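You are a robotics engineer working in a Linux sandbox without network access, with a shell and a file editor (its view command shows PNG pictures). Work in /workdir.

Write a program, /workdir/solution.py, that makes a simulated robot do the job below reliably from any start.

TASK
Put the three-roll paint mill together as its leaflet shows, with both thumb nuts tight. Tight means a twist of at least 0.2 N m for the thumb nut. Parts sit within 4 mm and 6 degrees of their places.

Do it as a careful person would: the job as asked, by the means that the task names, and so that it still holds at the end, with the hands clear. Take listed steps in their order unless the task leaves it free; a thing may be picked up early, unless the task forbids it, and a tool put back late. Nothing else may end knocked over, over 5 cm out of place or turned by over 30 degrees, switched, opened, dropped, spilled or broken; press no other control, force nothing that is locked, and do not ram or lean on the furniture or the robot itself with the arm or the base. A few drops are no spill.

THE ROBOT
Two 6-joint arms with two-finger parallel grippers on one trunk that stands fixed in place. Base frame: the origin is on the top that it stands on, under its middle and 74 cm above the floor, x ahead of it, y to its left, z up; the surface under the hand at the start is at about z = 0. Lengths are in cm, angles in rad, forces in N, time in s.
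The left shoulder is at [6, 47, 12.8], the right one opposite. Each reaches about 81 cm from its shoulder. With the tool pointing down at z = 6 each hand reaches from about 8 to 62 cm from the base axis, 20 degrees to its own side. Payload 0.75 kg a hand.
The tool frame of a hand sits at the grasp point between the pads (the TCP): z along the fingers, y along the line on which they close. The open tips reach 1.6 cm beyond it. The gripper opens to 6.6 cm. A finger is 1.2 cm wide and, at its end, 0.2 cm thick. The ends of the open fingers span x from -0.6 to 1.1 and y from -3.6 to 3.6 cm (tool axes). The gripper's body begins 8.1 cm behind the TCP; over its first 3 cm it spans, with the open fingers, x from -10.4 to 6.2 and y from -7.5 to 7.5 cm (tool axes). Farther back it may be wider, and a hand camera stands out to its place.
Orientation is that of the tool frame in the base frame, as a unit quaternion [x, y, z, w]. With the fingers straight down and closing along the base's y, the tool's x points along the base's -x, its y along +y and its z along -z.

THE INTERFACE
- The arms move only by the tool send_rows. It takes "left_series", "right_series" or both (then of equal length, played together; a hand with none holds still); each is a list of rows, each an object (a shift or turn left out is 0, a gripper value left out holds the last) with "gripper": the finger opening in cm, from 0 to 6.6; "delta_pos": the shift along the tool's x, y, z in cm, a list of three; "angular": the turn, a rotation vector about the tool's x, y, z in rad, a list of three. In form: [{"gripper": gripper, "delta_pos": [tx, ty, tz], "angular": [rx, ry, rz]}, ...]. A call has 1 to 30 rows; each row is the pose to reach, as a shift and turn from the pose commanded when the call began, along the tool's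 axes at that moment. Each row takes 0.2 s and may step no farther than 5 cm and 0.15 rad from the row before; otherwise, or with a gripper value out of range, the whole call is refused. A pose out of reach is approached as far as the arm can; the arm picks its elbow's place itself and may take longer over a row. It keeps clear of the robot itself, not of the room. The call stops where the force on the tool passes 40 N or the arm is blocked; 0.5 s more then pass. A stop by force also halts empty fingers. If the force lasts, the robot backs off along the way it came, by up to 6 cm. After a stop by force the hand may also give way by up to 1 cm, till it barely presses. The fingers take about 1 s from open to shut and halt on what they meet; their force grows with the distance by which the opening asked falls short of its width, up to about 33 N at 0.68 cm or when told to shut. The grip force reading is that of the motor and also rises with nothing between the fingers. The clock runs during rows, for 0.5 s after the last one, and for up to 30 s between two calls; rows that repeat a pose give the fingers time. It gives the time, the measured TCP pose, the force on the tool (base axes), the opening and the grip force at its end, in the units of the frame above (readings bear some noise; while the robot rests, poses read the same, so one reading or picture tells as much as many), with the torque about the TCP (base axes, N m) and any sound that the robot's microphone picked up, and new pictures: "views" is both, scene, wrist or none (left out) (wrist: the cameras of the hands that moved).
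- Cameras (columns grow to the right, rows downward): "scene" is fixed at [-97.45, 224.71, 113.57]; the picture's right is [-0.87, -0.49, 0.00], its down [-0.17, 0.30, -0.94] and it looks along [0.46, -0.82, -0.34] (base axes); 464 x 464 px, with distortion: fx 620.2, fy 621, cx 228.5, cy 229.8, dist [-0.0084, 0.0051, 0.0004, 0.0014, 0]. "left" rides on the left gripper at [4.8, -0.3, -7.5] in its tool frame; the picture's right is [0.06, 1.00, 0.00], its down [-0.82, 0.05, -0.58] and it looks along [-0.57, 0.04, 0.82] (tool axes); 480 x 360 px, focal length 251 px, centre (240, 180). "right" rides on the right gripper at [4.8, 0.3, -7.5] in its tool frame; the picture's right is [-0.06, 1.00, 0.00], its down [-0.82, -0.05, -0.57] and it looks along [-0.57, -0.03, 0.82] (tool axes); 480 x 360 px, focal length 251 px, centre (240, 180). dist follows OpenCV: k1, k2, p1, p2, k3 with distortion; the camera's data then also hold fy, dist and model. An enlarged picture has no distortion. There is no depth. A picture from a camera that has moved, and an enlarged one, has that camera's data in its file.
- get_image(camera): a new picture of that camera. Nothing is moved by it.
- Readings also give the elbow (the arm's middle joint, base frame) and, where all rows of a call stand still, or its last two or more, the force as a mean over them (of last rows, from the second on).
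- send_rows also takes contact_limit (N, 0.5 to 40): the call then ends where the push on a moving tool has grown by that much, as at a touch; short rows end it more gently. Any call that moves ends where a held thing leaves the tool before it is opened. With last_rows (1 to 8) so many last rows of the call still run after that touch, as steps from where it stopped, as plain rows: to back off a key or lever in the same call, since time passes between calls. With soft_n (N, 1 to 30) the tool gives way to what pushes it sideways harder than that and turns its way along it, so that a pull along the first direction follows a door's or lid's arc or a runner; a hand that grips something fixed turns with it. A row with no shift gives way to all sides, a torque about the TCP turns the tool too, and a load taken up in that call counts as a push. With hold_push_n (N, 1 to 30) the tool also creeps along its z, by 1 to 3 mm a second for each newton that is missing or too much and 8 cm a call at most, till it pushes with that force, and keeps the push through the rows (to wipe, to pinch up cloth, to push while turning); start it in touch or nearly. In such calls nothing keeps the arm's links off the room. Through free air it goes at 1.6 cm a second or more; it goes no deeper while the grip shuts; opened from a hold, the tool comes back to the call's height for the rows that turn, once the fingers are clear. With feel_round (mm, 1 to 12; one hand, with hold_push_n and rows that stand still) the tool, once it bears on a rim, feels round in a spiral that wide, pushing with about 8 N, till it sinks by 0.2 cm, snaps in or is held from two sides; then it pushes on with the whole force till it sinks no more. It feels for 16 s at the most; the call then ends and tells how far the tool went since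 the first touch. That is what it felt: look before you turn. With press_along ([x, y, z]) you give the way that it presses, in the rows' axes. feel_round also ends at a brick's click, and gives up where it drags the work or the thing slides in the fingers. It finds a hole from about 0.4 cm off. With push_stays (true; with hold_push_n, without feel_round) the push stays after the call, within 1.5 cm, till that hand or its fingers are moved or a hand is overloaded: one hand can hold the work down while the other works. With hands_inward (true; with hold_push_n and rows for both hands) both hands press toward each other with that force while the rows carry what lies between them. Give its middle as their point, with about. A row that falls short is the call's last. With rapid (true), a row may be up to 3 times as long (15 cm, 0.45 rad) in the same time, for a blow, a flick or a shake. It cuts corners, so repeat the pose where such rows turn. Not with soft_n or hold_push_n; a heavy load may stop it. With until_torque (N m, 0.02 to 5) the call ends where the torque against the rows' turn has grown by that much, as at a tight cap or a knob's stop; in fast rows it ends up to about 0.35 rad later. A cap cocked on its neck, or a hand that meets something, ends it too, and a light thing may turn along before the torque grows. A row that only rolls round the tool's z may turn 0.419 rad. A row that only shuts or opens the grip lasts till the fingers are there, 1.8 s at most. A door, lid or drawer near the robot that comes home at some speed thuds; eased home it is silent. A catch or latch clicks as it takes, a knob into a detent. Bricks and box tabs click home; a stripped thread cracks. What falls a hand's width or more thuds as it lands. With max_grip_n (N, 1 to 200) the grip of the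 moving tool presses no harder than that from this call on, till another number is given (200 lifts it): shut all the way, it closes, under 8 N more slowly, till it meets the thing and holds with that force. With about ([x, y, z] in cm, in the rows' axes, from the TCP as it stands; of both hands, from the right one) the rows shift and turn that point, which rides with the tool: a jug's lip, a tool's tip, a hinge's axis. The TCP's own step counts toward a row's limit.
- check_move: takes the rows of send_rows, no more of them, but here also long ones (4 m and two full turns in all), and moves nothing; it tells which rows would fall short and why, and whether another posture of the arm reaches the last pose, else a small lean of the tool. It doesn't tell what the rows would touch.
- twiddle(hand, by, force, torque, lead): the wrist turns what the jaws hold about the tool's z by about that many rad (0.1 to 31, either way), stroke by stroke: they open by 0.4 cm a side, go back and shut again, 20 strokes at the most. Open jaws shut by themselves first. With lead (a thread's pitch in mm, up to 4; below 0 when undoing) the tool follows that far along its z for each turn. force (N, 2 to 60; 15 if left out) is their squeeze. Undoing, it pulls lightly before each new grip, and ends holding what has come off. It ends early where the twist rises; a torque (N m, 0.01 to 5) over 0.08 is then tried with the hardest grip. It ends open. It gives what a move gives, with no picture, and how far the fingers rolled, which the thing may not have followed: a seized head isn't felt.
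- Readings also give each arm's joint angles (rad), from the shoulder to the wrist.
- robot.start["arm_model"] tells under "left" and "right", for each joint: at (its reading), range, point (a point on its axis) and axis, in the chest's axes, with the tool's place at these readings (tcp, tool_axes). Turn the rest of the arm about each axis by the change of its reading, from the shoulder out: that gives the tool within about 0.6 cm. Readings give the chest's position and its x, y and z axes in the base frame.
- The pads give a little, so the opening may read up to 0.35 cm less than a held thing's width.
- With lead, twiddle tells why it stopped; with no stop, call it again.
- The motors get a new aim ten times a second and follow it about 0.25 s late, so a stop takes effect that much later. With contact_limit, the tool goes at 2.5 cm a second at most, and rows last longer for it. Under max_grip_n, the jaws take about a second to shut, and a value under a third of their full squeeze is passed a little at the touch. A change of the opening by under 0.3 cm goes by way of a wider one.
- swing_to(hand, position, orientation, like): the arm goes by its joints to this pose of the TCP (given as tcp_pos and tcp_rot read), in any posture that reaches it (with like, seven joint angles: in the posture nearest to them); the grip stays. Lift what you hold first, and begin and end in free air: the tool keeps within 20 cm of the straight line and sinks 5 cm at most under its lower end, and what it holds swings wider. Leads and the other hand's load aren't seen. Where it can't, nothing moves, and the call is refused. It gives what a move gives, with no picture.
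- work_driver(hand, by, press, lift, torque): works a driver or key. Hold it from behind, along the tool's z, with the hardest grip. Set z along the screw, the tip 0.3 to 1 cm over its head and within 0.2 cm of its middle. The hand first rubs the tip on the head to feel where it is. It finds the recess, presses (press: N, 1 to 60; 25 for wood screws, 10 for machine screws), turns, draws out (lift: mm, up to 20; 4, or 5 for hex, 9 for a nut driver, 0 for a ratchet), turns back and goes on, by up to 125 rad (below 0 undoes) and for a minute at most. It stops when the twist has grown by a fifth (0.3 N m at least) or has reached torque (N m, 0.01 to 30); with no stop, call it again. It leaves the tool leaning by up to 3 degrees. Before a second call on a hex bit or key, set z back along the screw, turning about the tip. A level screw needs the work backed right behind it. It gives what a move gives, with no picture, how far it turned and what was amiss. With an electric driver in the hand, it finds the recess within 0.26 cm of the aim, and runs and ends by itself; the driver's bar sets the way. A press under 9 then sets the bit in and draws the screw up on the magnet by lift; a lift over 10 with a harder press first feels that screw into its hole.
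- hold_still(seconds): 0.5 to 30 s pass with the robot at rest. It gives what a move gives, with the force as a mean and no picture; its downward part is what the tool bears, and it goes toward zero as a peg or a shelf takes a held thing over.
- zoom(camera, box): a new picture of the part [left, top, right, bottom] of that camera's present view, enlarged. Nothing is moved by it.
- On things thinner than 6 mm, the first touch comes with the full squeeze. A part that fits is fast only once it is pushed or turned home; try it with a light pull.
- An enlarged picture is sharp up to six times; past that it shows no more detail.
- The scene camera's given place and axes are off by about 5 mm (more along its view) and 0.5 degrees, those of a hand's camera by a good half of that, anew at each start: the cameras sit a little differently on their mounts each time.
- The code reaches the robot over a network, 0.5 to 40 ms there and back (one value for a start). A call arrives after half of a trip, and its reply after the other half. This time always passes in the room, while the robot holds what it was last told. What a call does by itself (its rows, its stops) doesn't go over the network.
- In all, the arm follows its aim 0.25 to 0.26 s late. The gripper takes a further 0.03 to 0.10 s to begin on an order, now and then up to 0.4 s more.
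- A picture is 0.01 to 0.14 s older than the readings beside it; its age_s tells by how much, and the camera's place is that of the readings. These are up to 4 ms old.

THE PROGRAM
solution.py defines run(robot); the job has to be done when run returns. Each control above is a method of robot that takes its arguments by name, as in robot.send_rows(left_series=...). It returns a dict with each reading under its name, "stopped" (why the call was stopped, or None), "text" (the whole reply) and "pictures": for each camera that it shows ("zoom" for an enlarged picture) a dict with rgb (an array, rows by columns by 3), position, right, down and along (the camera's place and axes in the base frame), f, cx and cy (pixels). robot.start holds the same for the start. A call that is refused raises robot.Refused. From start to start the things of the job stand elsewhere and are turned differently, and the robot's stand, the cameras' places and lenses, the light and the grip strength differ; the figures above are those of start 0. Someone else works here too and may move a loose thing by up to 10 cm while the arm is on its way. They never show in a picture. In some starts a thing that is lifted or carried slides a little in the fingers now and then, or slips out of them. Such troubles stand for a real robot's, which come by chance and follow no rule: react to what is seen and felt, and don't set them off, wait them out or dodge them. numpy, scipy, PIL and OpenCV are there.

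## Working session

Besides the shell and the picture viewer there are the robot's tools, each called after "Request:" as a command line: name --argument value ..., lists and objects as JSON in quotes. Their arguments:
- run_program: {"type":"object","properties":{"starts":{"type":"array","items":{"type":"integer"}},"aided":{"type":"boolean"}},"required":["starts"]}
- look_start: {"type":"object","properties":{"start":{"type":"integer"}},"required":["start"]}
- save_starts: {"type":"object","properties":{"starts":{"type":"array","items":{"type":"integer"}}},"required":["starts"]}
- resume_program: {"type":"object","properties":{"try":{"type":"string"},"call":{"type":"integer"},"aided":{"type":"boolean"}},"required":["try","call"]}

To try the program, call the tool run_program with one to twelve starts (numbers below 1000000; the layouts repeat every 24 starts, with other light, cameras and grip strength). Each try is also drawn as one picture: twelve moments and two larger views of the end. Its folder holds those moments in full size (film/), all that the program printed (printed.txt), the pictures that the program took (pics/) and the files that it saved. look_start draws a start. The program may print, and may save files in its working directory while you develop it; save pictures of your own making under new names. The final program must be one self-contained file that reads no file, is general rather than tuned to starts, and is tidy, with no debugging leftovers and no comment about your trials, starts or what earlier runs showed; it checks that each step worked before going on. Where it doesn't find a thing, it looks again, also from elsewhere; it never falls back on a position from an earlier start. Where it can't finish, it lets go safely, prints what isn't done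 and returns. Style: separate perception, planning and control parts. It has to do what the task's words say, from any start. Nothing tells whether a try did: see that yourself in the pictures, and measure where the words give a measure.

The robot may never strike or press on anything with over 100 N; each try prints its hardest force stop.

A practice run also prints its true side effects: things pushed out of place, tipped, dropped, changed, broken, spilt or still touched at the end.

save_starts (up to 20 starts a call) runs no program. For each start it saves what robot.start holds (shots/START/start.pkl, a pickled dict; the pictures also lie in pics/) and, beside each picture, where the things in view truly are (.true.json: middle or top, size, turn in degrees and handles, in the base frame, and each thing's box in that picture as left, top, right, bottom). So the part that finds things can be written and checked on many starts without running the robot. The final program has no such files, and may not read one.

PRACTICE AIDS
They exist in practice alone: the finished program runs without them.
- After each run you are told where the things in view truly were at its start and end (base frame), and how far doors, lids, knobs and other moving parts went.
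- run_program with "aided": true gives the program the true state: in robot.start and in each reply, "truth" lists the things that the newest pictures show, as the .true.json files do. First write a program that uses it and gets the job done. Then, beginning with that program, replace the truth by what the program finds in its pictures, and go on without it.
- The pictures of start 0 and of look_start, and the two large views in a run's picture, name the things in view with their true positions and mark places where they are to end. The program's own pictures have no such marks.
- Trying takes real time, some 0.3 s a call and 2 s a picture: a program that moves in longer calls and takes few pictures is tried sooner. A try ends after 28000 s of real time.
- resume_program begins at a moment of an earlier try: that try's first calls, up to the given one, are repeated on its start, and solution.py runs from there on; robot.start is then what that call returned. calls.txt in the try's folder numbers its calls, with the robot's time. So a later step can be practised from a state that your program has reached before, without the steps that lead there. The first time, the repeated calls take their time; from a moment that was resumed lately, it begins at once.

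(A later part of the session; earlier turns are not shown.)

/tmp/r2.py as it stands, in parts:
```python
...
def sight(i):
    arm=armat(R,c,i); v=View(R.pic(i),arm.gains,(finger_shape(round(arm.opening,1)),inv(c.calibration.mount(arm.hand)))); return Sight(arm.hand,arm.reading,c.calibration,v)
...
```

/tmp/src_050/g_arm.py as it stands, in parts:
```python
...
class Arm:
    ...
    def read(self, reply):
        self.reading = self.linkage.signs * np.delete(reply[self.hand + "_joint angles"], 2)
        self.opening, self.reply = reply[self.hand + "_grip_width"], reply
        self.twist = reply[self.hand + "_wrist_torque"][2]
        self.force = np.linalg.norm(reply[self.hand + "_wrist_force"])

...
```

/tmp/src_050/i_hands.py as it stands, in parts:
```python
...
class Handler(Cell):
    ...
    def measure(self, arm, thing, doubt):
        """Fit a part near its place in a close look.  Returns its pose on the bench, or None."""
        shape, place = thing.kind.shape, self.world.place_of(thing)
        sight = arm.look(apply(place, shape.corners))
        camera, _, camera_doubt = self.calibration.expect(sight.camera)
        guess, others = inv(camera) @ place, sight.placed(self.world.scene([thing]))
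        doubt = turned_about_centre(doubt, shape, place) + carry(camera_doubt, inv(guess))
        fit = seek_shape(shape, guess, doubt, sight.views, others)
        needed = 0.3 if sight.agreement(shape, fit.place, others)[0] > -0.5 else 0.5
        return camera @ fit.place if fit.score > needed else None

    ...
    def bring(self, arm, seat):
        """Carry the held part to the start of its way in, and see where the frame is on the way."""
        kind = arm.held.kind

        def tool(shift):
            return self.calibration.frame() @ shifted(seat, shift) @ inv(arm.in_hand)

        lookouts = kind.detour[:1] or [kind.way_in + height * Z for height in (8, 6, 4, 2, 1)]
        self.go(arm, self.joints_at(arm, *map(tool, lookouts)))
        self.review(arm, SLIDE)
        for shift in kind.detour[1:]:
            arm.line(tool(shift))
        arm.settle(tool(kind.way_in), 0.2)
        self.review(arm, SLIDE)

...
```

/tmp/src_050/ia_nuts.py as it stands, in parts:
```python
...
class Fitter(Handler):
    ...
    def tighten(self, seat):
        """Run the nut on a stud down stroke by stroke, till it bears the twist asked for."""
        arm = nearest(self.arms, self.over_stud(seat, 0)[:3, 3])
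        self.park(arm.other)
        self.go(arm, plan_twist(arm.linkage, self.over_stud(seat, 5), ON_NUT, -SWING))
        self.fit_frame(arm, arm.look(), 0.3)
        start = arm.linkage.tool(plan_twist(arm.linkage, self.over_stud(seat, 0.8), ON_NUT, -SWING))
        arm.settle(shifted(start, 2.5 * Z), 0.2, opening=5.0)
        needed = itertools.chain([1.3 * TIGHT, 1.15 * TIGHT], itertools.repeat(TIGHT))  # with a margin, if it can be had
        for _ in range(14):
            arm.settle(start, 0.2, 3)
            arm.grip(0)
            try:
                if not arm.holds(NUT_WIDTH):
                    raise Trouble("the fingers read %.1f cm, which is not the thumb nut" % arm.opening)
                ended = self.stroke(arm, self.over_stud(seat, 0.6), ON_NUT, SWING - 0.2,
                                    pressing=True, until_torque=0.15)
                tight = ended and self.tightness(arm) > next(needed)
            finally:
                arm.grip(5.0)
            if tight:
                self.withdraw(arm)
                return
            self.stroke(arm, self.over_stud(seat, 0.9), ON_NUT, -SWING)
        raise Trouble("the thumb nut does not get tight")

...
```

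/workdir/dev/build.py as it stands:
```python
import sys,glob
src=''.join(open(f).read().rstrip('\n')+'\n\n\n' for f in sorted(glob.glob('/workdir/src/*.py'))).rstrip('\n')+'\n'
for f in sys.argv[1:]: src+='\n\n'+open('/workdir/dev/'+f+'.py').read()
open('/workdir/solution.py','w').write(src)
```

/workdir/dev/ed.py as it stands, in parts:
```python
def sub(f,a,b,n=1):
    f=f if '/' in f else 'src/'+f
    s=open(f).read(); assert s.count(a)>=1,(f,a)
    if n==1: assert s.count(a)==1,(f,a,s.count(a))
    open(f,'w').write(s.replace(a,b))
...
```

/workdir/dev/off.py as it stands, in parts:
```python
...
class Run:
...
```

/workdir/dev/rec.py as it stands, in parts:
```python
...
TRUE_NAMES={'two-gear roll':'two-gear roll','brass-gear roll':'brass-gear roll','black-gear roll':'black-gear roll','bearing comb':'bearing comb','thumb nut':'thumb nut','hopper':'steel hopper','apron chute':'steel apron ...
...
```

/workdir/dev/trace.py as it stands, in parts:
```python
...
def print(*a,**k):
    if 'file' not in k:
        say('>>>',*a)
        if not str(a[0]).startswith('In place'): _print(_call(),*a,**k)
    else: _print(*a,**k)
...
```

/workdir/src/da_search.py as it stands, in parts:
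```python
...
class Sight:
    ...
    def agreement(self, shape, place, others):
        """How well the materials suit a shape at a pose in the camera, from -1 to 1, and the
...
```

```bash
cd /workdir; python3 - <<'E'
exec(open('dev/ed.py').read())
sub('i_hands.py',"needed = 0.3 if sight.agreement(shape, fit.place, others)[0] > -0.5 else 0.5","needed = np.interp(sight.agreement(shape, fit.place, others)[0], (-0.2, 0.6), (0.48, 0.25))")
sub('ia_nuts.py',"  # with a margin, if it can be had","  # a margin, if it can be had")
E
awk 'length>120' src/*.py; awk '/CHECKPOINT 9/{n++} n>=1' runs/050_start62/trace.txt | cut -c1-200; grep -a "Trouble\|SURVEY\|SET DOWN" runs/050_start62/trace.txt | cut -c1-200; cat dev/ends.py; python3 dev/ends.py 050 045 044 042 041
```

```text
780 CHECKPOINT 9 call 780
786   refind crank True [0.46] [ 33.59 -33.37   5.24] y90 up [0. 0. 1.] moved 0.1 true [33.4, -34.0, 5.1] y90 t90
786    misfit left 18.44 across 7.78 angle 0.7
786 TAKE crank right slant 0 at [ 0.  -1.  -0.6] open 4.2 cost 0.7 out [[0.0, -2.9, -0.0], [0.0, -2.9, 5.0]]
791    measure s0.73 n131 d[ 0.02 -0.1  -0.01] [-0.3 -0.1  0.1] a0.87 [ 33.61 -33.48   5.23] y90 true [33.4, -34.0, 5.1] y90 t90
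794    measure s0.76 n122 d[-0.01 -0.03  0.02] [-0.   0.1  0.1] a0.83 [ 33.61 -33.51   5.25] y90 true [33.4, -34.0, 5.1] y90 t90
804    held s0.79 n72 d[ 0.03 -0.09 -0.11] [ 0.2 -0.7  0.2] w 2.11 [ 33.4  -36.66   9.87] y90 true [33.2, -37.1, 9.9] y-157 t90
807    held s0.60 n71 d[-0.   -0.01 -0.03] [0.2 0.  0. ] w 2.11 [41.73 -9.8  15.02] y90 true [41.8, -10.2, 15.0] y-123 t89
807    frame True s0.73 n157 d[0.14 0.23 0.26] [ 0.5 -0.5  0.2]
809 >>> Trouble: stopped in row 8 (right hand): the held thing left the tool
819   refind crank True [0, 0.52] [ 40.67 -15.88   2.37] y104 up [ 0.  -1.   0.1] moved 5.9 true [40.9, -16.2, 2.4] y-76 t3
819    misfit left 0.98 across 2.89 angle 86.3
819 TAKE crank right slant 38 at [ 0.15 -1.8  -4.43] open 2.94 cost 1.3 out [[-1.5, -0.4, 0.3], [-1.5, -0.4, 13.0]]
824    measure s0.57 n363 d[ 0.41  0.56 -0.32] [-0.7  0.6  1.5] a0.87 [ 41.14 -16.04   1.79] y103 true [40.9, -16.2, 2.4] y-76 t3
828    measure s0.50 n328 d[-0.05  0.12  0.02] [ 0.6 -0.1  0.1] a0.82 [ 41.09 -16.03   1.67] y103 true [40.9, -16.2, 2.4] y-76 t3
839    held s0.55 n61 d[-0.12 -0.24  0.05] [-0.1 -1.  -1.5] w 1.43 [ 39.06 -16.34  14.75] y104 true [39.0, -16.6, 15.2] y-76 t3
839  SET DOWN [ 12.   -19.88   0.06] up [-0.  -1.   0.1] slant 35
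842    held s0.76 n61 d[-0.02 -0.06 -0.01] [-0.2  0.1 -0.1] w 1.43 [ 12.59 -21.74   7.54] y89 true [12.3, -21.6, 7.9] y-90 t3
844     push [0.   0.   1.42] -> [-0.01 -0.05  1.37] [0.1, 2.0, 1.1]
845     push [0.   0.03 0.82] -> [ 0.01 -0.02  0.82] [-1.0, 0.2, 1.9]
846     push [-0.01  0.04  0.27] -> [ 0.14 -0.04  0.33] [-0.6, 0.4, 2.1]
847     push [-0.09  0.06 -0.22] -> [-0.01  0.1  -0.17] [0.5, 1.1, 1.7]
848     push [-0.08  0.   -0.72] -> [-0.01  0.13 -0.24] [-0.5, -4.0, 19.2]
860   refind crank True [0, 0.61] [ 11.51 -21.77   2.44] y89 up [ 0.  -1.   0.1] moved 0.7 true [11.7, -21.7, 2.4] y-90 t3
860    misfit left 6.72 across 29.95 angle 83.9
860 TAKE crank right slant 43 at [ 0.   -0.9  -0.42] open 4.2 cost 0.0 out [[0.0, 0.0, 5.0]]
864    measure s0.70 n293 d[ 0.14  0.42 -0.18] [-2.5 -0.1  0.2] a0.71 [ 11.66 -21.91   2.01] y89 true [11.7, -21.7, 2.4] y-90 t3
867    measure s0.70 n312 d[ 0.08  0.   -0.03] [-0.4  0.1  0. ] a0.72 [ 11.73 -21.94   2.  ] y89 true [11.7, -21.7, 2.4] y-90 t3
876    held s0.69 n96 d[0.03 0.06 0.03] [ 0.4 -0.6 -0. ] w 2.11 [ 11.66 -21.9    7.05] y90 true [11.7, -21.8, 7.5] y-90 t3
879    held s0.64 n92 d[-0.02 -0.09  0.03] [-0.6  0.4  0.1] w 2.11 [ 41.07 -10.3   14.72] y90 true [41.2, -10.9, 14.8] y-102 t88
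879    frame True s0.48 n79 d[-0.03  0.08  0.02] [ 0.1  0.3 -0.2]
884    held s0.70 n97 d[-0.02 -0.03  0.01] [0.7 0.2 0.2] w 2.11 [ 41.45 -17.76   5.25] y90 true [41.5, -18.2, 5.3] y-31 t89
884    frame True s0.84 n245 d[ 0.08 -0.05  0.11] [ 0.2  0.2 -0.2]
884  SEAT short 0.0 [ 0.45  0.29  1.86  0.87  0.86 -1.67]
886     push [ 0.01 -2.32  0.  ] -> [-0.04 -2.42 -0.02] [-5.6, -2.9, -1.0]
887     push [ 0.05 -1.87  0.01] -> [-0.04 -1.96  0.  ] [-6.4, -3.7, 0.0]
888     push [ 0.07 -1.41  0.01] -> [-0.   -1.6  -0.06] [-4.8, -4.4, -0.1]
889     push [ 0.08 -1.05  0.04] -> [ 0.   -1.17 -0.02] [-5.4, -3.6, -0.3]
890     push [ 0.08 -0.62  0.05] -> [-0.   -0.82 -0.06] [-6.7, -5.1, -1.1]
891     push [ 0.08 -0.27  0.09] -> [ 0.05 -0.43  0.01] [-5.5, -3.5, -1.0]
892     push [0.05 0.12 0.08] -> [ 0.   -0.08 -0.03] [-5.4, -5.5, -1.8]
893    held s0.60 n85 d[ 0.01 -0.05  0.01] [-0.4 -0.1 -0. ] w 2.11 [ 41.29 -15.03   5.17] y90 true [41.4, -15.5, 5.2] y-79 t89
893    misfit left 0.14 across 0.02 angle 0.7
898    frame True s0.66 n169 d[-0.09 -0.05  0.2 ] [0.2 0.2 0. ]
900    measure s0.55 n238 d[ 0.15 -0.21 -0.27] [-1.4 -0.4  0.1] a0.99 [ 41.44 -15.1    4.92] y90 true [41.4, -15.5, 5.1] y94 t90
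900    misfit left 0.21 across 0.31 angle 1.5
900 >>> In place: crank
902    frame True s0.67 n115 d[ 0.05 -0.03 -0.13] [-0.1  0.1  0.2]
904    measure s0.80 n1075 d[-0.05 -0.01  0.03] [-0.3 -0.3 -0.2] a0.50 [35.45 -3.72 11.27] y-89 true [35.6, -4.0, 11.5] y-90 t0
904    misfit left 0.03 across 0.05 angle 0.4
906    frame True s0.59 n209 d[ 0.06 -0.15 -0.1 ] [-0.2 -0.1 -0.1]
908    measure s0.70 n731 d[-0.04 -0.08 -0.09] [-0.6 -1.7  0.3] a0.92 [23.3  -3.85  4.69] y-89 true [23.4, -4.0, 4.9] y-90 t30
908    misfit left -0.10 across 0.08 angle 1.8
911 >>> The mill is put together and both nuts are tight.
911 >>> cpu 85
67 SURVEY 3 [('crank', [33.0, -33.0, 5.0]), ('two-g', [48.0, 14.0, 2.0]), ('brass', [18.0, 11.0, 2.0]), ('black', [33.0, 29.0, 2.0]), ('apron', [42.0, -39.0, 1.0]), ('hoppe', [7.0, -25.0, 2.0]), ('bea
200 >>> Trouble: stopped in row 13 (left hand): the held thing left the tool
503 >>> Trouble: stopped in row 13 (left hand): the held thing left the tool
809 >>> Trouble: stopped in row 8 (right hand): the held thing left the tool
839  SET DOWN [ 12.   -19.88   0.06] up [-0.  -1.   0.1] slant 35
exec(open('/workdir/dev/off.py').read())
SE={'two-gear roll':[(0,0,7.3)],'brass-gear roll':[(4.1,-0.55,7.3)],'black-gear roll':[(-4.1,0.55,7.3)],'bearing comb':[(0,5.6,9.8),(0,-5.6,9.8)],'thumb nut':[(-2.05,5.6,11.3),(-2.05,-5.6,11.3)],'steel hopper':[(2.25,0,11.5)],'steel apron chute':[(-10,0,4.9)],'roll mill crank':[(8,-11.2,5.1)]}
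for f in sorted(sum((glob.glob('/workdir/runs/%s*/log.pkl'%a) for a in sys.argv[1:]),[])):
    R=Run(f.split('/')[3]); st=int(f.split('/')[3].split('start')[1]); fy={4:-9,11:-9,2:-14}.get(st%24,-4); out=[]
    for n,seats in SE.items():
        for s in seats:
            s=np.add(s,(33.4,fy,0)); best=None
            for _,_,r in R.log[::-1]:
                c=[t for t in r.get('truth') or [] if t['name']==n and np.linalg.norm(t['centre']-s)<2]
                if c: best=c[0]; break
            out.append('%s %s'%(n.split()[-1][:3],'--' if best is None else '%.2f'%np.linalg.norm(best['centre']-s)))
    T=[float(l.split()[2]) for l in open(R.dir+'/trace.txt') if 'tightness' in l]
    print(f.split('/')[3],*out,T)
041_start10 rol 0.00 rol 0.05 rol 0.05 com 0.14 com 0.00 nut 0.05 nut 0.05 hop 0.11 chu 0.00 cra 0.00 [0.28, 0.38]
041_start15 rol 0.10 rol 0.05 rol 0.15 com 0.00 com 0.00 nut 0.05 nut 0.05 hop 0.05 chu 0.10 cra 0.00 [0.47, 0.42]
041_start4 rol 0.20 rol 0.05 rol 0.15 com 0.00 com 0.10 nut 0.05 nut 0.05 hop 0.05 chu 0.00 cra 0.00 [0.32, 0.37]
041_start5 rol 0.20 rol 0.05 rol 0.05 com 0.14 com 0.00 nut 0.05 nut 0.05 hop 0.05 chu 0.00 cra 0.00 [0.42, 0.36]
042_start11 rol 0.10 rol 0.18 rol 0.15 com 0.00 com 0.10 nut 0.05 nut 0.05 hop 0.11 chu 0.00 cra 0.00 [0.42, 0.35]
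042_start6 rol 0.10 rol 0.15 rol 0.15 com 0.10 com 0.14 nut 0.05 nut 0.05 hop 0.05 chu 0.10 cra 0.00 [0.32, 0.43]
042_start7 rol -- rol -- rol -- com -- com -- nut -- nut -- hop -- chu -- cra -- []
042_start8 rol 0.10 rol 0.15 rol 0.15 com 0.14 com 0.10 nut 0.05 nut 0.05 hop 0.05 chu 0.00 cra 0.00 [0.28, 0.33]
044_start12 rol 0.00 rol 0.15 rol 0.18 com 0.00 com 0.00 nut 0.05 nut 0.05 hop 0.05 chu 0.10 cra 0.00 [0.34, 0.34]
044_start13 rol 0.10 rol 0.15 rol 0.05 com 0.14 com 0.00 nut 0.05 nut 0.05 hop 0.05 chu 0.20 cra 0.00 [0.31, 0.34]
044_start14 rol 0.20 rol 0.05 rol 0.05 com 0.10 com 0.00 nut 0.05 nut 0.05 hop 0.05 chu 0.10 cra 0.10 [0.33, 0.33]
044_start7 rol 0.10 rol 0.05 rol 0.05 com 0.00 com 0.00 nut 0.05 nut 0.05 hop 0.05 chu 0.10 cra 0.00 [0.36, 0.33]
045_start17 rol 0.00 rol 0.05 rol 0.05 com 0.10 com 0.14 nut 0.05 nut 0.05 hop 0.11 chu 0.00 cra 0.10 [0.37, 0.34]
045_start18 rol 0.10 rol 0.15 rol 0.05 com 0.10 com 0.10 nut 0.05 nut 0.05 hop 0.15 chu 0.10 cra 0.10 [0.33, 0.34]
045_start19 rol 0.22 rol 0.05 rol 0.15 com 0.00 com 0.00 nut 0.05 nut 0.05 hop 0.05 chu 0.10 cra 0.10 [0.32, 0.33]
045_start27 rol -- rol -- rol -- com -- com -- nut -- nut -- hop -- chu -- cra -- []
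050_start51 rol 0.10 rol 0.05 rol -- com -- com -- nut -- nut -- hop -- chu -- cra -- []
050_start58 rol 0.00 rol 0.05 rol 0.11 com 0.00 com 0.14 nut 0.05 nut 0.05 hop 0.11 chu 0.10 cra 0.10 [0.4, 0.35]
050_start62 rol 0.10 rol 0.11 rol 0.05 com 0.10 com 0.00 nut 0.05 nut 0.05 hop 0.05 chu 0.00 cra 0.30 [0.33, 0.34]
050_start68 rol 0.10 rol 0.05 rol -- com -- com -- nut -- nut -- hop -- chu -- cra -- []
```

```bash
cd /workdir; python3 - <<'E'
exec(open('dev/ed.py').read())
sub('i_hands.py',"""        kind = arm.held.kind

        def rubs(height):""","""        kind = arm.held.kind
        if kind.way_in[2] == 0:
            short = -0.35  # its weight does not help it in, so it is pushed till it is felt to stop

        def rubs(height):""")
E
cat > dev/moved.py <<'E'
exec(open('/workdir/dev/off.py').read())
own=set(TRUE_NAMES.values())
for f in sorted(sum((glob.glob('/workdir/runs/%s*/log.pkl'%a) for a in sys.argv[1:]),[])):
    R=Run(f.split('/')[3]); known={}
    for i,(n,kw,r) in enumerate(R.log):
        for t in r.get('truth') or []:
            if t['name'] in own or 'centre' not in t: continue
            L=known.setdefault(t['name'],[]); c=np.array(t['centre'],float)
            d=[np.linalg.norm(c-o[0]) for o in L]
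            if not L or min(d)>12 : L.append([c,i]); continue
            o=L[np.argmin(d)]
            if min(d)>0.35 and o[1]<i: print(R.dir[-12:],t['name'],o[0],'->',c,'between',o[1],i,'tilt',t.get('tilt'))
            o[0],o[1]=c,i
E
python3 dev/moved.py 050_start62 | head -20; awk '$1>195 && $1<330' runs/050_start62/trace.txt | grep -v "push\|rub" | cut -c1-200
```

```text
/050_start62 piston [32.4 32.5  4.1] -> [32.3 34.7  4.1] between 199 200 tilt 0
200 >>> Trouble: stopped in row 13 (left hand): the held thing left the tool
211   refind black-gear roll True [0.73] [33.57 24.38  2.04] y13 up [-0.  0.  1.] moved 4.2 true [34.1, 24.0, 2.0] y14 t96
211    misfit left -5.12 across 27.93 angle 103.5
211 TAKE black-gear roll left slant 15 at [ 0.18  0.3  -0.68] open 4.9 cost 1.5 out [[0.0, 0.0, 5.0]]
216    measure s0.71 n337 d[-0.06 -0.03 -0.32] [-1.2 -0.1 -0.2] a0.55 [33.61 24.33  1.72] y13 true [34.1, 24.0, 2.0] y14 t96
219    measure s0.63 n353 d[ 0.03 -0.03  0.06] [ 0.2  0.  -0. ] a0.16 [33.64 24.37  1.78] y13 true [34.1, 24.0, 2.0] y14 t96
228    held s0.71 n132 d[-0.03  0.13  0.06] [ 0.5 -0.   0.1] w 3.94 [33.21 24.25  6.39] y13 true [33.8, 24.0, 6.5] y13 t97
233    held s0.58 n113 d[0.01 0.11 0.04] [-1.4  0.  -0.1] w 3.94 [29.37 -3.04 19.16] y-90 true [29.5, -3.5, 19.2] y-90 t96
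233    frame True s0.74 n161 d[-0.02 -0.02  0.04] [-0. -0. -0.]
236    held s0.47 n137 d[ 0.08  0.05 -0.16] [-1.5  0.  -0.1] w 3.94 [29.2  -3.21 13.14] y-89 true [29.3, -3.8, 13.1] y-89 t95
236    frame True s0.68 n176 d[ 0.    0.03 -0.08] [ 0.1  0.1 -0. ]
236  SEAT short 1.0 [-1.23  0.69  0.83  0.25  1.54 -2.81]
244    held s0.55 n121 d[ 0.   -0.02 -0.04] [-3.3  0.  -0.9] w 3.94 [29.28 -3.05 11.13] y-90 true [29.4, -3.6, 11.0] y-91 t95
252    held s0.60 n106 d[-0.   -0.04 -0.05] [-1.2  0.  -0.1] w 3.94 [29.06 -3.13  7.87] y-89 true [29.3, -3.6, 7.8] y-90 t95
252    misfit left 0.71 across 0.13 angle 1.5
260    frame True s0.66 n468 d[-0.02  0.07 -0.06] [0.1 0.  0. ]
262    measure s0.55 n268 d[-0.05 -0.18 -0.02] [-1.3  0.  -0.1] a0.54 [29.1  -3.39  7.14] y-89 true [29.3, -3.6, 7.3] y-90 t101
262    misfit left -0.02 across 0.19 angle 1.3
262 >>> In place: black-gear roll
262 CHECKPOINT 3 call 262
268   refind bearing comb True [0.63] [ 42.56 -22.36   1.87] y-177 up [-0. -0.  1.] moved 0.1 true [42.6, -22.7, 1.9] y-178 t0
268   neighbour crank False [0] [ 33.34 -33.29   5.26] y87 up [-0.  0.  1.] moved 0.0 true [33.4, -34.0, 5.1] y90 t90
268    misfit left -7.74 across 25.98 angle 87.7
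268 TAKE bearing comb right slant 0 at [-2.05  0.    1.87] open 3.6 cost 0.0 out [[0.0, 0.0, 5.0]]
272    measure s0.94 n439 d[ 0.09 -0.02 -0.02] [ 0.1 -0.6 -0. ] a0.97 [ 42.55 -22.45   1.85] y-177 true [42.6, -22.7, 1.9] y-178 t0
275    measure s0.95 n487 d[0.03 0.1  0.11] [ 0. -0. -0.] a0.98 [ 42.65 -22.48   1.95] y-177 true [42.6, -22.7, 1.9] y-178 t0
286    held s0.92 n205 d[-0.03 -0.   -0.1 ] [0.1 1.  0.3] w 1.57 [ 42.35 -22.56   6.48] y-177 true [42.3, -22.8, 6.5] y-178 t1
289    held s0.86 n190 d[ 0.02 -0.01  0.08] [-0.1 -0.8 -0.1] w 1.57 [33.41  1.88 16.13] y-89 true [33.4, 1.7, 16.2] y-90 t2
289    frame True s0.71 n154 d[ 0.15 -0.13  0.03] [-0.1 -0.  -0.1]
292    held s0.84 n200 d[0.01 0.   0.01] [-0.1 -0.2 -0.1] w 1.57 [33.26  1.79 12.34] y-89 true [33.5, 1.5, 12.4] y-90 t1
292    frame True s0.64 n75 d[-0.04  0.06 -0.01] [ 0.  0. -0.]
292  SEAT short 0.0 [ 1.1   0.76  0.69 -0.01  1.69 -2.05]
297    held s0.87 n182 d[-0.01 -0.   -0.01] [ 0.  -0.1 -0. ] w 1.57 [33.27  1.8  11.58] y-89 true [33.5, 1.5, 11.6] y-90 t1
303    held s0.68 n158 d[-0.    0.   -0.06] [0.  0.1 0. ] w 1.57 [33.34  1.85  9.73] y-90 true [33.5, 1.6, 9.8] y-90 t0
303    misfit left 0.12 across 0.12 angle 0.7
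312    frame True s0.68 n348 d[-0.03  0.08 -0.04] [ 0.2  0.  -0. ]
314    measure s0.58 n704 d[ 0.08 -0.05  0.02] [-0.  -0.1 -0.2] a0.82 [33.32  1.84  9.63] y-90 true [33.5, 1.6, 9.8] y-90 t0
314    misfit left 0.02 across 0.09 angle 0.2
314 >>> In place: bearing comb
314 CHECKPOINT 4 call 314
322   refind bearing comb True [0.49] [ 28.68 -25.99   1.85] y59 up [0. 0. 1.] moved 0.0 true [28.8, -26.3, 1.9] y59 t0
322    misfit left -7.76 across 17.24 angle 149.2
322 TAKE bearing comb right slant 0 at [-2.05  0.    1.87] open 3.6 cost 0.0 out [[0.0, 0.0, 11.0]]
326    measure s0.85 n519 d[-0.09  0.05 -0.11] [ 0.  -0.  -0.2] a0.91 [ 28.73 -26.07   1.74] y59 true [28.8, -26.3, 1.9] y59 t0
329    measure s0.85 n569 d[ 0.03 -0.01 -0.03] [ 0.1 -0.2  0.1] a0.92 [ 28.71 -26.04   1.71] y59 true [28.8, -26.3, 1.9] y59 t0
```

```bash
cd /workdir; python3 dev/build.py rec trace
```

```text
(no output)
```

Request:
run_program --starts '[51,92,82,87]' --aided true

```text
start 51: the program ran to its end; ended at 1389 s after 834 calls; force stops 0; side effects: none; picture: runs/051_start51/film.png
truly, at the start (base frame, cm): two-gear roll middle [34.9, 17.5, 3.4], turned -90.0 degrees; brass-gear roll middle [19.6, 8.4, 2.3], turned 63.0 degrees; black-gear roll middle [32.9, -5.2, 3.2], turned 166.0 degrees; bearing comb middle [35.6, -20.7, 1.9], turned 9.0 degrees; bearing comb middle [15.9, -27.7, 1.9], turned 70.0 degrees; steel hopper middle [49.0, -26.3, 2.0], turned 120.0 degrees; steel apron chute middle [48.2, -45.5, 0.9], turned -119.0 degrees; roll mill crank middle [33.4, -34.0, 5.1], turned 90.0 degrees; thumb nut middle [17.6, -7.4, 0.8], turned 0.0 degrees; thumb nut middle [21.9, -40.8, 0.8], turned 137.0 degrees; steel barrel middle [33.4, 40.5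, 3.1], turned -90.0 degrees; brass screw cap middle [24.4, 41.0, 0.8], turned 90.0 degrees; piston middle [32.4, 32.5, 4.1], turned -90.0 degrees; palm knob middle [23.9, 34.0, 1.2], turned 90.0 degrees; brass nozzle middle [23.9, 69.2, 2.9], turned -90.0 degrees; leaflet middle [59.7, 53.0, 13.3], turned -90.0 degrees
truly, at the end (base frame, cm): two-gear roll middle [33.4, -4.0, 7.3], turned -90.0 degrees; brass-gear roll middle [37.5, -4.5, 7.3], turned -90.0 degrees; black-gear roll middle [29.3, -3.4, 7.3], turned -90.0 degrees; bearing comb middle [33.5, 1.6, 9.8], turned -90.0 degrees; bearing comb middle [33.4, -9.6, 9.8], turned -89.0 degrees; steel hopper middle [35.7, -4.0, 11.5], turned -90.0 degrees; steel apron chute middle [23.4, -3.9, 4.9], turned -90.0 degrees; roll mill crank middle [41.4, -15.2, 5.1], turned 101.0 degrees; thumb nut middle [31.3, 1.6, 11.3], turned -118.0 degrees; thumb nut middle [31.4, -9.6, 11.3], turned -64.0 degrees; steel barrel middle [33.4, 40.5, 3.1], turned -90.0 degrees; brass screw cap middle [24.4, 41.0, 0.8], turned 90.0 degrees; leaflet middle [59.7, 53.0, 13.3], turned -90.0 degrees; brass nozzle middle [23.9, 69.2, 2.9], turned -90.0 degrees; yoke middle [33.4, 72.8, 1.6], turned -90.0 degrees
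834 The mill is put together and both nuts are tight.
834 cpu 82

start 92: the program ran to its end; ended at 1678 s after 1047 calls; force stops 0; side effects: none; picture: runs/051_start92/film.png
truly, at the start (base frame, cm): two-gear roll middle [34.9, 17.5, 3.4], turned -90.0 degrees; brass-gear roll middle [10.9, 13.4, 2.3], turned 112.0 degrees; black-gear roll middle [31.8, -3.9, 3.2], turned -156.0 degrees; bearing comb middle [49.4, -12.3, 1.9], turned -179.0 degrees; bearing comb middle [27.1, -23.8, 1.9], turned -98.0 degrees; steel hopper middle [45.0, -25.3, 2.0], turned 35.0 degrees; steel apron chute middle [60.5, -45.0, 0.9], turned -64.0 degrees; roll mill crank middle [33.4, -34.0, 5.1], turned 90.0 degrees; thumb nut middle [34.8, -16.5, 0.8], turned 150.0 degrees; thumb nut middle [43.9, -38.8, 0.8], turned -95.0 degrees; steel barrel middle [33.4, 40.5, 3.1], turned -90.0 degrees; brass screw cap middle [24.4, 41.0, 0.8], turned 90.0 degrees; piston middle [32.4, 32.5, 4.1], turned -90.0 degrees; palm knob middle [23.9, 34.0, 1.2], turned 90.0 degrees; brass nozzle middle [23.9, 69.2, 2.9], turned -90.0 degrees; leaflet middle [59.8, 53.0, 13.3], turned -90.0 degrees
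truly, at the end (base frame, cm): two-gear roll middle [33.4, -4.1, 7.3], turned -90.0 degrees; brass-gear roll middle [37.5, -4.5, 7.3], turned -90.0 degrees; black-gear roll middle [29.3, -3.3, 7.3], turned -90.0 degrees; bearing comb middle [33.4, 1.5, 9.8], turned -90.0 degrees; bearing comb middle [33.4, -9.5, 9.8], turned -90.0 degrees; steel hopper middle [35.7, -4.0, 11.5], turned 91.0 degrees; steel apron chute middle [23.4, -4.1, 4.9], turned -90.0 degrees; roll mill crank middle [41.4, -15.2, 5.1], turned 85.0 degrees; thumb nut middle [31.3, 1.6, 11.3], turned 73.0 degrees; thumb nut middle [31.3, -9.6, 11.3], turned -153.0 degrees; steel barrel middle [33.4, 40.5, 3.1], turned -90.0 degrees; brass screw cap middle [24.4, 41.0, 0.8], turned 90.0 degrees; piston middle [32.4, 32.5, 4.1], turned -90.0 degrees; palm knob middle [23.9, 34.0, 1.2], turned 90.0 degrees; leaflet middle [59.8, 53.0, 13.3], turned -90.0 degrees; brass nozzle middle [23.9, 69.2, 2.9], turned -90.0 degrees
159 Trouble: the fingers met something on their way to the black-gear roll
300 Trouble: stopped in row 8 (right hand): the held thing left the tool
518 Trouble: stopped in row 10 (right hand): the held thing left the tool
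924 Trouble: a move leads out of the right arm's reach
1047 The mill is put together and both nuts are tight.
1047 cpu 102

start 82: the program ran to its end; ended at 1454 s after 872 calls; force stops 0; side effects: none; picture: runs/051_start82/film.png
truly, at the start (base frame, cm): two-gear roll middle [43.0, 26.2, 2.3], turned 167.0 degrees; brass-gear roll middle [20.4, 13.5, 2.3], turned 79.0 degrees; black-gear roll middle [34.8, -2.4, 3.2], turned 12.0 degrees; bearing comb middle [40.3, -36.7, 1.9], turned -14.0 degrees; bearing comb middle [33.3, -48.4, 1.9], turned -104.0 degrees; steel hopper middle [42.2, -21.4, 2.0], turned 19.0 degrees; steel apron chute middle [63.1, -39.4, 0.9], turned 138.0 degrees; roll mill crank middle [33.4, -34.0, 5.1], turned 90.0 degrees; thumb nut middle [49.6, -30.2, 0.8], turned -77.0 degrees; thumb nut middle [25.2, -38.3, 0.8], turned 168.0 degrees; steel barrel middle [33.4, 40.5, 3.1], turned -90.0 degrees; brass screw cap middle [24.4, 41.0, 0.8], turned 90.0 degrees; piston middle [32.4, 32.5, 4.1], turned -90.0 degrees; palm knob middle [23.9, 34.0, 1.2], turned 90.0 degrees; brass nozzle middle [23.9, 69.2, 2.9], turned -90.0 degrees; leaflet middle [59.7, 53.0, 13.3], turned -90.0 degrees
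truly, at the end (base frame, cm): two-gear roll middle [33.4, -4.1, 7.3], turned -90.0 degrees; brass-gear roll middle [37.5, -4.6, 7.3], turned -90.0 degrees; black-gear roll middle [29.3, -3.5, 7.3], turned -90.0 degrees; bearing comb middle [33.5, 1.6, 9.8], turned -90.0 degrees; bearing comb middle [33.3, -9.7, 9.8], turned -90.0 degrees; steel hopper middle [35.6, -4.0, 11.5], turned 90.0 degrees; steel apron chute middle [23.4, -3.9, 4.9], turned -90.0 degrees; roll mill crank middle [41.4, -15.2, 5.1], turned 42.0 degrees; thumb nut middle [31.3, 1.6, 11.3], turned -147.0 degrees; thumb nut middle [31.4, -9.6, 11.3], turned 119.0 degrees; steel barrel middle [33.4, 40.5, 3.1], turned -90.0 degrees; brass screw cap middle [24.4, 41.0, 0.8], turned 90.0 degrees; piston middle [32.4, 32.5, 4.1], turned -90.0 degrees; palm knob middle [23.9, 34.0, 1.2], turned 90.0 degrees; leaflet middle [59.7, 53.0, 13.3], turned -90.0 degrees
872 The mill is put together and both nuts are tight.
872 cpu 62

start 87: the program ran to its end; ended at 1495 s after 919 calls; force stops 0; side effects: none; picture: runs/051_start87/film.png
truly, at the start (base frame, cm): two-gear roll middle [34.9, 17.5, 3.4], turned -90.0 degrees; brass-gear roll middle [23.1, 12.0, 2.3], turned 123.0 degrees; black-gear roll middle [32.7, -4.2, 3.2], turned -29.0 degrees; bearing comb middle [48.5, -2.4, 1.9], turned 19.0 degrees; bearing comb middle [15.1, -11.8, 1.9], turned -38.0 degrees; steel hopper middle [44.1, -23.5, 2.0], turned -70.0 degrees; steel apron chute middle [43.4, -42.6, 0.9], turned 114.0 degrees; roll mill crank middle [33.4, -34.0, 5.1], turned 90.0 degrees; thumb nut middle [17.9, -34.9, 0.8], turned -3.0 degrees; thumb nut middle [34.9, -17.4, 0.8], turned 93.0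 degrees; steel barrel middle [33.4, 40.5, 3.1], turned -90.0 degrees; leaflet middle [59.7, 53.0, 13.3], turned -90.0 degrees; piston middle [32.4, 32.5, 4.1], turned -90.0 degrees; brass screw cap middle [24.4, 41.0, 0.8], turned 90.0 degrees; palm knob middle [23.9, 34.0, 1.2], turned 90.0 degrees; tube socket middle [40.9, 72.0, 2.1], turned -90.0 degrees
truly, at the end (base frame, cm): two-gear roll middle [33.4, -4.0, 7.3], turned -90.0 degrees; brass-gear roll middle [37.5, -4.5, 7.3], turned -90.0 degrees; black-gear roll middle [29.3, -3.5, 7.3], turned -90.0 degrees; bearing comb middle [33.4, 1.6, 9.8], turned -90.0 degrees; bearing comb middle [33.4, -9.5, 9.8], turned -90.0 degrees; steel hopper middle [35.6, -4.0, 11.5], turned -90.0 degrees; steel apron chute middle [23.4, -4.0, 4.9], turned -90.0 degrees; roll mill crank middle [41.4, -15.2, 5.1], turned 96.0 degrees; thumb nut middle [31.4, -9.6, 11.3], turned 118.0 degrees; thumb nut middle [31.3, 1.6, 11.3], turned -166.0 degrees; steel barrel middle [33.4, 40.5, 3.1], turned -90.0 degrees; brass screw cap middle [24.4, 41.0, 0.8], turned 90.0 degrees; piston middle [32.4, 32.5, 4.1], turned -90.0 degrees; leaflet middle [59.7, 53.0, 13.3], turned -90.0 degrees; palm knob middle [23.9, 34.0, 1.2], turned 90.0 degrees; tube socket middle [40.9, 72.0, 2.1], turned -90.0 degrees
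94 Trouble: stopped in row 9 (left hand): the held thing left the tool
115 Trouble: the black-gear roll does not show where it was
919 The mill is put together and both nuts are tight.
919 cpu 69
```

```bash
cd /workdir; python3 dev/ends.py 051; awk '$1<330' runs/051_start92/trace.txt | grep -v "push\|rub\|frame True\|misfit" | cut -c1-190
```

```text
051_start51 rol 0.00 rol 0.05 rol 0.05 com 0.10 com 0.00 nut 0.05 nut 0.05 hop 0.05 chu 0.10 cra 0.00 [0.43, 0.37]
051_start82 rol 0.10 rol 0.05 rol 0.05 com 0.10 com 0.14 nut 0.05 nut 0.05 hop 0.05 chu 0.10 cra 0.00 [0.3, 0.32]
051_start87 rol 0.00 rol 0.05 rol 0.05 com 0.00 com 0.10 nut 0.05 nut 0.05 hop 0.05 chu 0.00 cra 0.00 [0.35, 0.33]
051_start92 rol 0.10 rol 0.05 rol 0.15 com 0.10 com 0.10 nut 0.05 nut 0.05 hop 0.05 chu 0.10 cra 0.00 [0.35, 0.33]
66 SURVEY 3 [('crank', [34.0, -33.0, 5.0]), ('two-g', [35.0, 18.0, 3.0]), ('brass', [11.0, 14.0, 2.0]), ('black', [32.0, -4.0, 3.0]), ('apron', [61.0, -44.0, 1.0]), ('hoppe', [45.0, -25.0, 2
66 CHECKPOINT 0 call 66
72   refind black-gear roll True [0.4] [32.06 -3.78  3.21] y-155 up [ 0. -0.  1.] moved 0.4 true [31.8, -3.9, 3.2] y-156 t0
72   neighbour thumb nut False [0] [ 35.13 -16.29   0.77] y-89 up [-0.  0.  1.] moved 0.0 true [34.8, -16.5, 0.8] y150 t0
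72 TAKE black-gear roll left slant 32 at [ 0.24 -5.82 -0.42] open 2.1 cost 2.6 out [[0.0, 0.0, 0.5]]
78    measure s0.59 n331 d[0.02 0.13 0.03] [ 0.4  0.  -0.2] a0.43 [32.19 -3.74  3.24] y-155 true [31.8, -3.9, 3.2] y-156 t0
81    measure s0.60 n296 d[ 0.07 -0.1   0.05] [ 0.1 -0.  -0.2] a0.85 [32.13 -3.84  3.29] y-155 true [31.8, -3.9, 3.2] y-156 t0
93    held s0.52 n35 d[0.01 0.11 0.05] [ 0.4 -0.  -0.1] w 1.14 [32.24 -3.72  3.29] y-155 true [31.8, -3.8, 3.2] y-156 t3
112   refind black-gear roll True [0.39] [30.93 -6.26  3.07] y174 up [-0. -0.  1.] moved 0.6 true [30.6, -6.4, 3.2] y175 t6
112 TAKE black-gear roll right slant 20 at [ 0.12 -5.82 -0.47] open 2.5999999999999996 cost 2.2 out [[0.0, 0.0, 0.5]]
117    measure s0.69 n347 d[ 0.14  0.05 -0.02] [-0.3 -0.  -0.3] a0.91 [30.97 -6.4   3.05] y174 true [30.6, -6.4, 3.2] y175 t6
120    measure s0.67 n293 d[-0.03  0.02  0.01] [ 0.   0.  -0.1] a0.15 [30.99 -6.37  3.06] y174 true [30.6, -6.4, 3.2] y175 t6
130    held s0.52 n29 d[ 0.01 -0.04  0.06] [ 0.9  0.  -0.1] w 1.14 [30.96 -6.56  3.3 ] y174 true [30.6, -6.5, 3.2] y175 t6
146   refind black-gear roll True [0.34] [30.87 -3.85  3.02] y175 up [ 0. -0.  1.] moved 0.2 true [30.6, -4.0, 3.2] y175 t6
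146   neighbour thumb nut False [0] [ 35.18 -16.32   0.76] y-90 up [0. 0. 1.] moved 0.0 true [34.8, -16.5, 0.8] y150 t0
146 TAKE black-gear roll right slant 0 at [ 1.2   7.13 -0.4 ] open 1.69 cost 2.6 out [[0.0, 0.0, 14.0]]
150    measure s0.40 n418 d[-0.08  0.04 -0.12] [-3.7 -0.   1.6] a0.78 [30.91 -3.78  2.91] y176 true [30.6, -4.0, 3.2] y175 t6
153    measure s0.27 n280 d[-0.01  0.08  0.43] [ 2.   0.3 -2.6] a0.55 [31.03 -3.77  3.33] y174 true [30.6, -4.0, 3.2] y175 t6
159 >>> Trouble: the fingers met something on their way to the black-gear roll
171   refind black-gear roll True [0.35] [30.9  -3.94  3.11] y176 up [-0.  0.  1.] moved 0.3 true [30.6, -4.1, 3.2] y176 t6
171   neighbour thumb nut False [0] [ 35.18 -16.32   0.76] y-90 up [0. 0. 1.] moved 0.0 true [34.8, -16.5, 0.8] y150 t0
171 TAKE black-gear roll right slant 0 at [-1.2   7.13 -0.4 ] open 1.69 cost 2.3 out [[0.0, 0.0, 14.0]]
176    measure s0.50 n461 d[0.01 0.18 0.04] [-1.3  0.  -0.3] a0.88 [31.07 -3.96  3.15] y175 true [30.6, -4.1, 3.2] y176 t6
179    measure s0.46 n312 d[0.03 0.07 0.25] [2.7 0.2 0.3] a0.84 [31.14 -4.    3.41] y176 true [30.6, -4.1, 3.2] y176 t6
188    held s0.82 n65 d[ 0.04  0.02 -0.24] [0.3 1.4 0.7] w 0.77 [31.05 -4.16 16.67] y176 true [30.6, -4.4, 16.3] y176 t7
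188  SET DOWN [  8.   -22.55   2.  ] up [0. 0. 1.] slant 1
191    held s0.76 n66 d[ 0.03 -0.02 -0.03] [-0.2  0.2  0.1] w 0.77 [  8.27 -21.88   7.07] y-90 true [8.0, -21.7, 6.9] y-90 t4
210   refind black-gear roll True [0.75] [  7.84 -21.86   2.07] y-91 up [-0.  0.  1.] moved 0.3 true [7.6, -21.8, 2.0] y-92 t6
210 CHECKPOINT 0 call 210
218   refind two-gear roll True [0.57] [35.19 17.67  3.33] y-89 up [0. 0. 1.] moved 0.7 true [34.9, 17.5, 3.4] y-90 t0
218 TAKE two-gear roll left slant 0 at [ 0.   0.4 -0.7] open 6.0 cost 0.0 out [[0.0, 0.0, 5.0]]
222    measure s0.68 n345 d[0.03 0.05 0.12] [ 0.5 -0.  -0. ] a0.87 [35.22 17.72  3.45] y-89 true [34.9, 17.5, 3.4] y-90 t0
225    measure s0.62 n359 d[ 0.06  0.32 -0.  ] [-0.9  0.   0. ] a0.87 [35.28 18.04  3.45] y-89 true [34.9, 17.5, 3.4] y-90 t0
237    held s0.55 n175 d[ 0.01 -0.19 -0.03] [0.3 0.  0. ] w 3.94 [35.13 18.04  7.9 ] y-89 true [34.8, 17.7, 7.8] y-90 t1
240    held s0.54 n189 d[-0.   -0.01 -0.  ] [-0.1 -0.  -0. ] w 3.94 [33.72 -3.95 15.33] y-90 true [33.3, -4.3, 15.3] y-90 t16
243    held s0.59 n191 d[-0.01  0.    0.01] [-0.  -0.  -0.1] w 3.94 [33.59 -3.78 13.28] y-90 true [33.2, -4.1, 13.2] y-90 t15
243  SEAT short 0.0 [-1.15  0.79  0.65  0.23  1.6   0.43]
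259    held s0.68 n207 d[ 0.   -0.07 -0.22] [0.6 0.  0.1] w 3.94 [33.77 -4.02  7.36] y-89 true [33.4, -4.2, 7.3] y-90 t20
269    measure s0.69 n380 d[ 0.06 -0.19  0.09] [-1.4 -0.   0.3] a0.80 [33.79 -4.04  7.27] y-89 true [33.4, -4.2, 7.3] y-90 t20
269 >>> In place: two-gear roll
269 CHECKPOINT 1 call 269
277   refind brass-gear roll True [0.6] [11.14 13.63  2.35] y112 up [-0.  -0.1  1. ] moved 0.1 true [10.9, 13.4, 2.3] y112 t18
277 TAKE brass-gear roll right slant 15 at [-0.18 -0.7  -0.68] open 6.0 cost 0.0 out [[0.0, 0.0, 5.0]]
284    measure s0.65 n341 d[ 0.08 -0.37  0.29] [0.  0.  0.2] a0.85 [10.93 13.92  2.67] y112 true [10.9, 13.4, 2.3] y112 t18
288    measure s0.49 n482 d[ 0.1   0.44 -0.03] [ 1.6 -0.  -0.6] a0.88 [11.01 13.48  2.61] y111 true [10.9, 13.4, 2.3] y112 t18
298     unsettled 0.15 [-0.06  0.13  0.44] [ 1.57  0.93  0.73 -0.23  1.34  2.8 ]
300 >>> Trouble: stopped in row 8 (right hand): the held thing left the tool
314   refind brass-gear roll True [0.64] [12.63 15.37  2.35] y111 up [-0.  -0.1  1. ] moved 2.8 true [12.4, 15.2, 2.3] y112 t64
314 TAKE brass-gear roll left slant 18 at [ 0.   -0.88 -0.68] open 6.0 cost 0.0 out [[0.0, 0.0, 5.0]]
318    measure s0.89 n316 d[ 0.01 -0.06  0.05] [-0.7  0.   0.1] a0.69 [12.6  15.42  2.41] y111 true [12.4, 15.2, 2.3] y112 t64
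322    measure s0.83 n341 d[-0.04  0.09 -0.03] [ 0.6 -0.   0.1] a0.74 [12.67 15.36  2.37] y111 true [12.4, 15.2, 2.3] y112 t64
```

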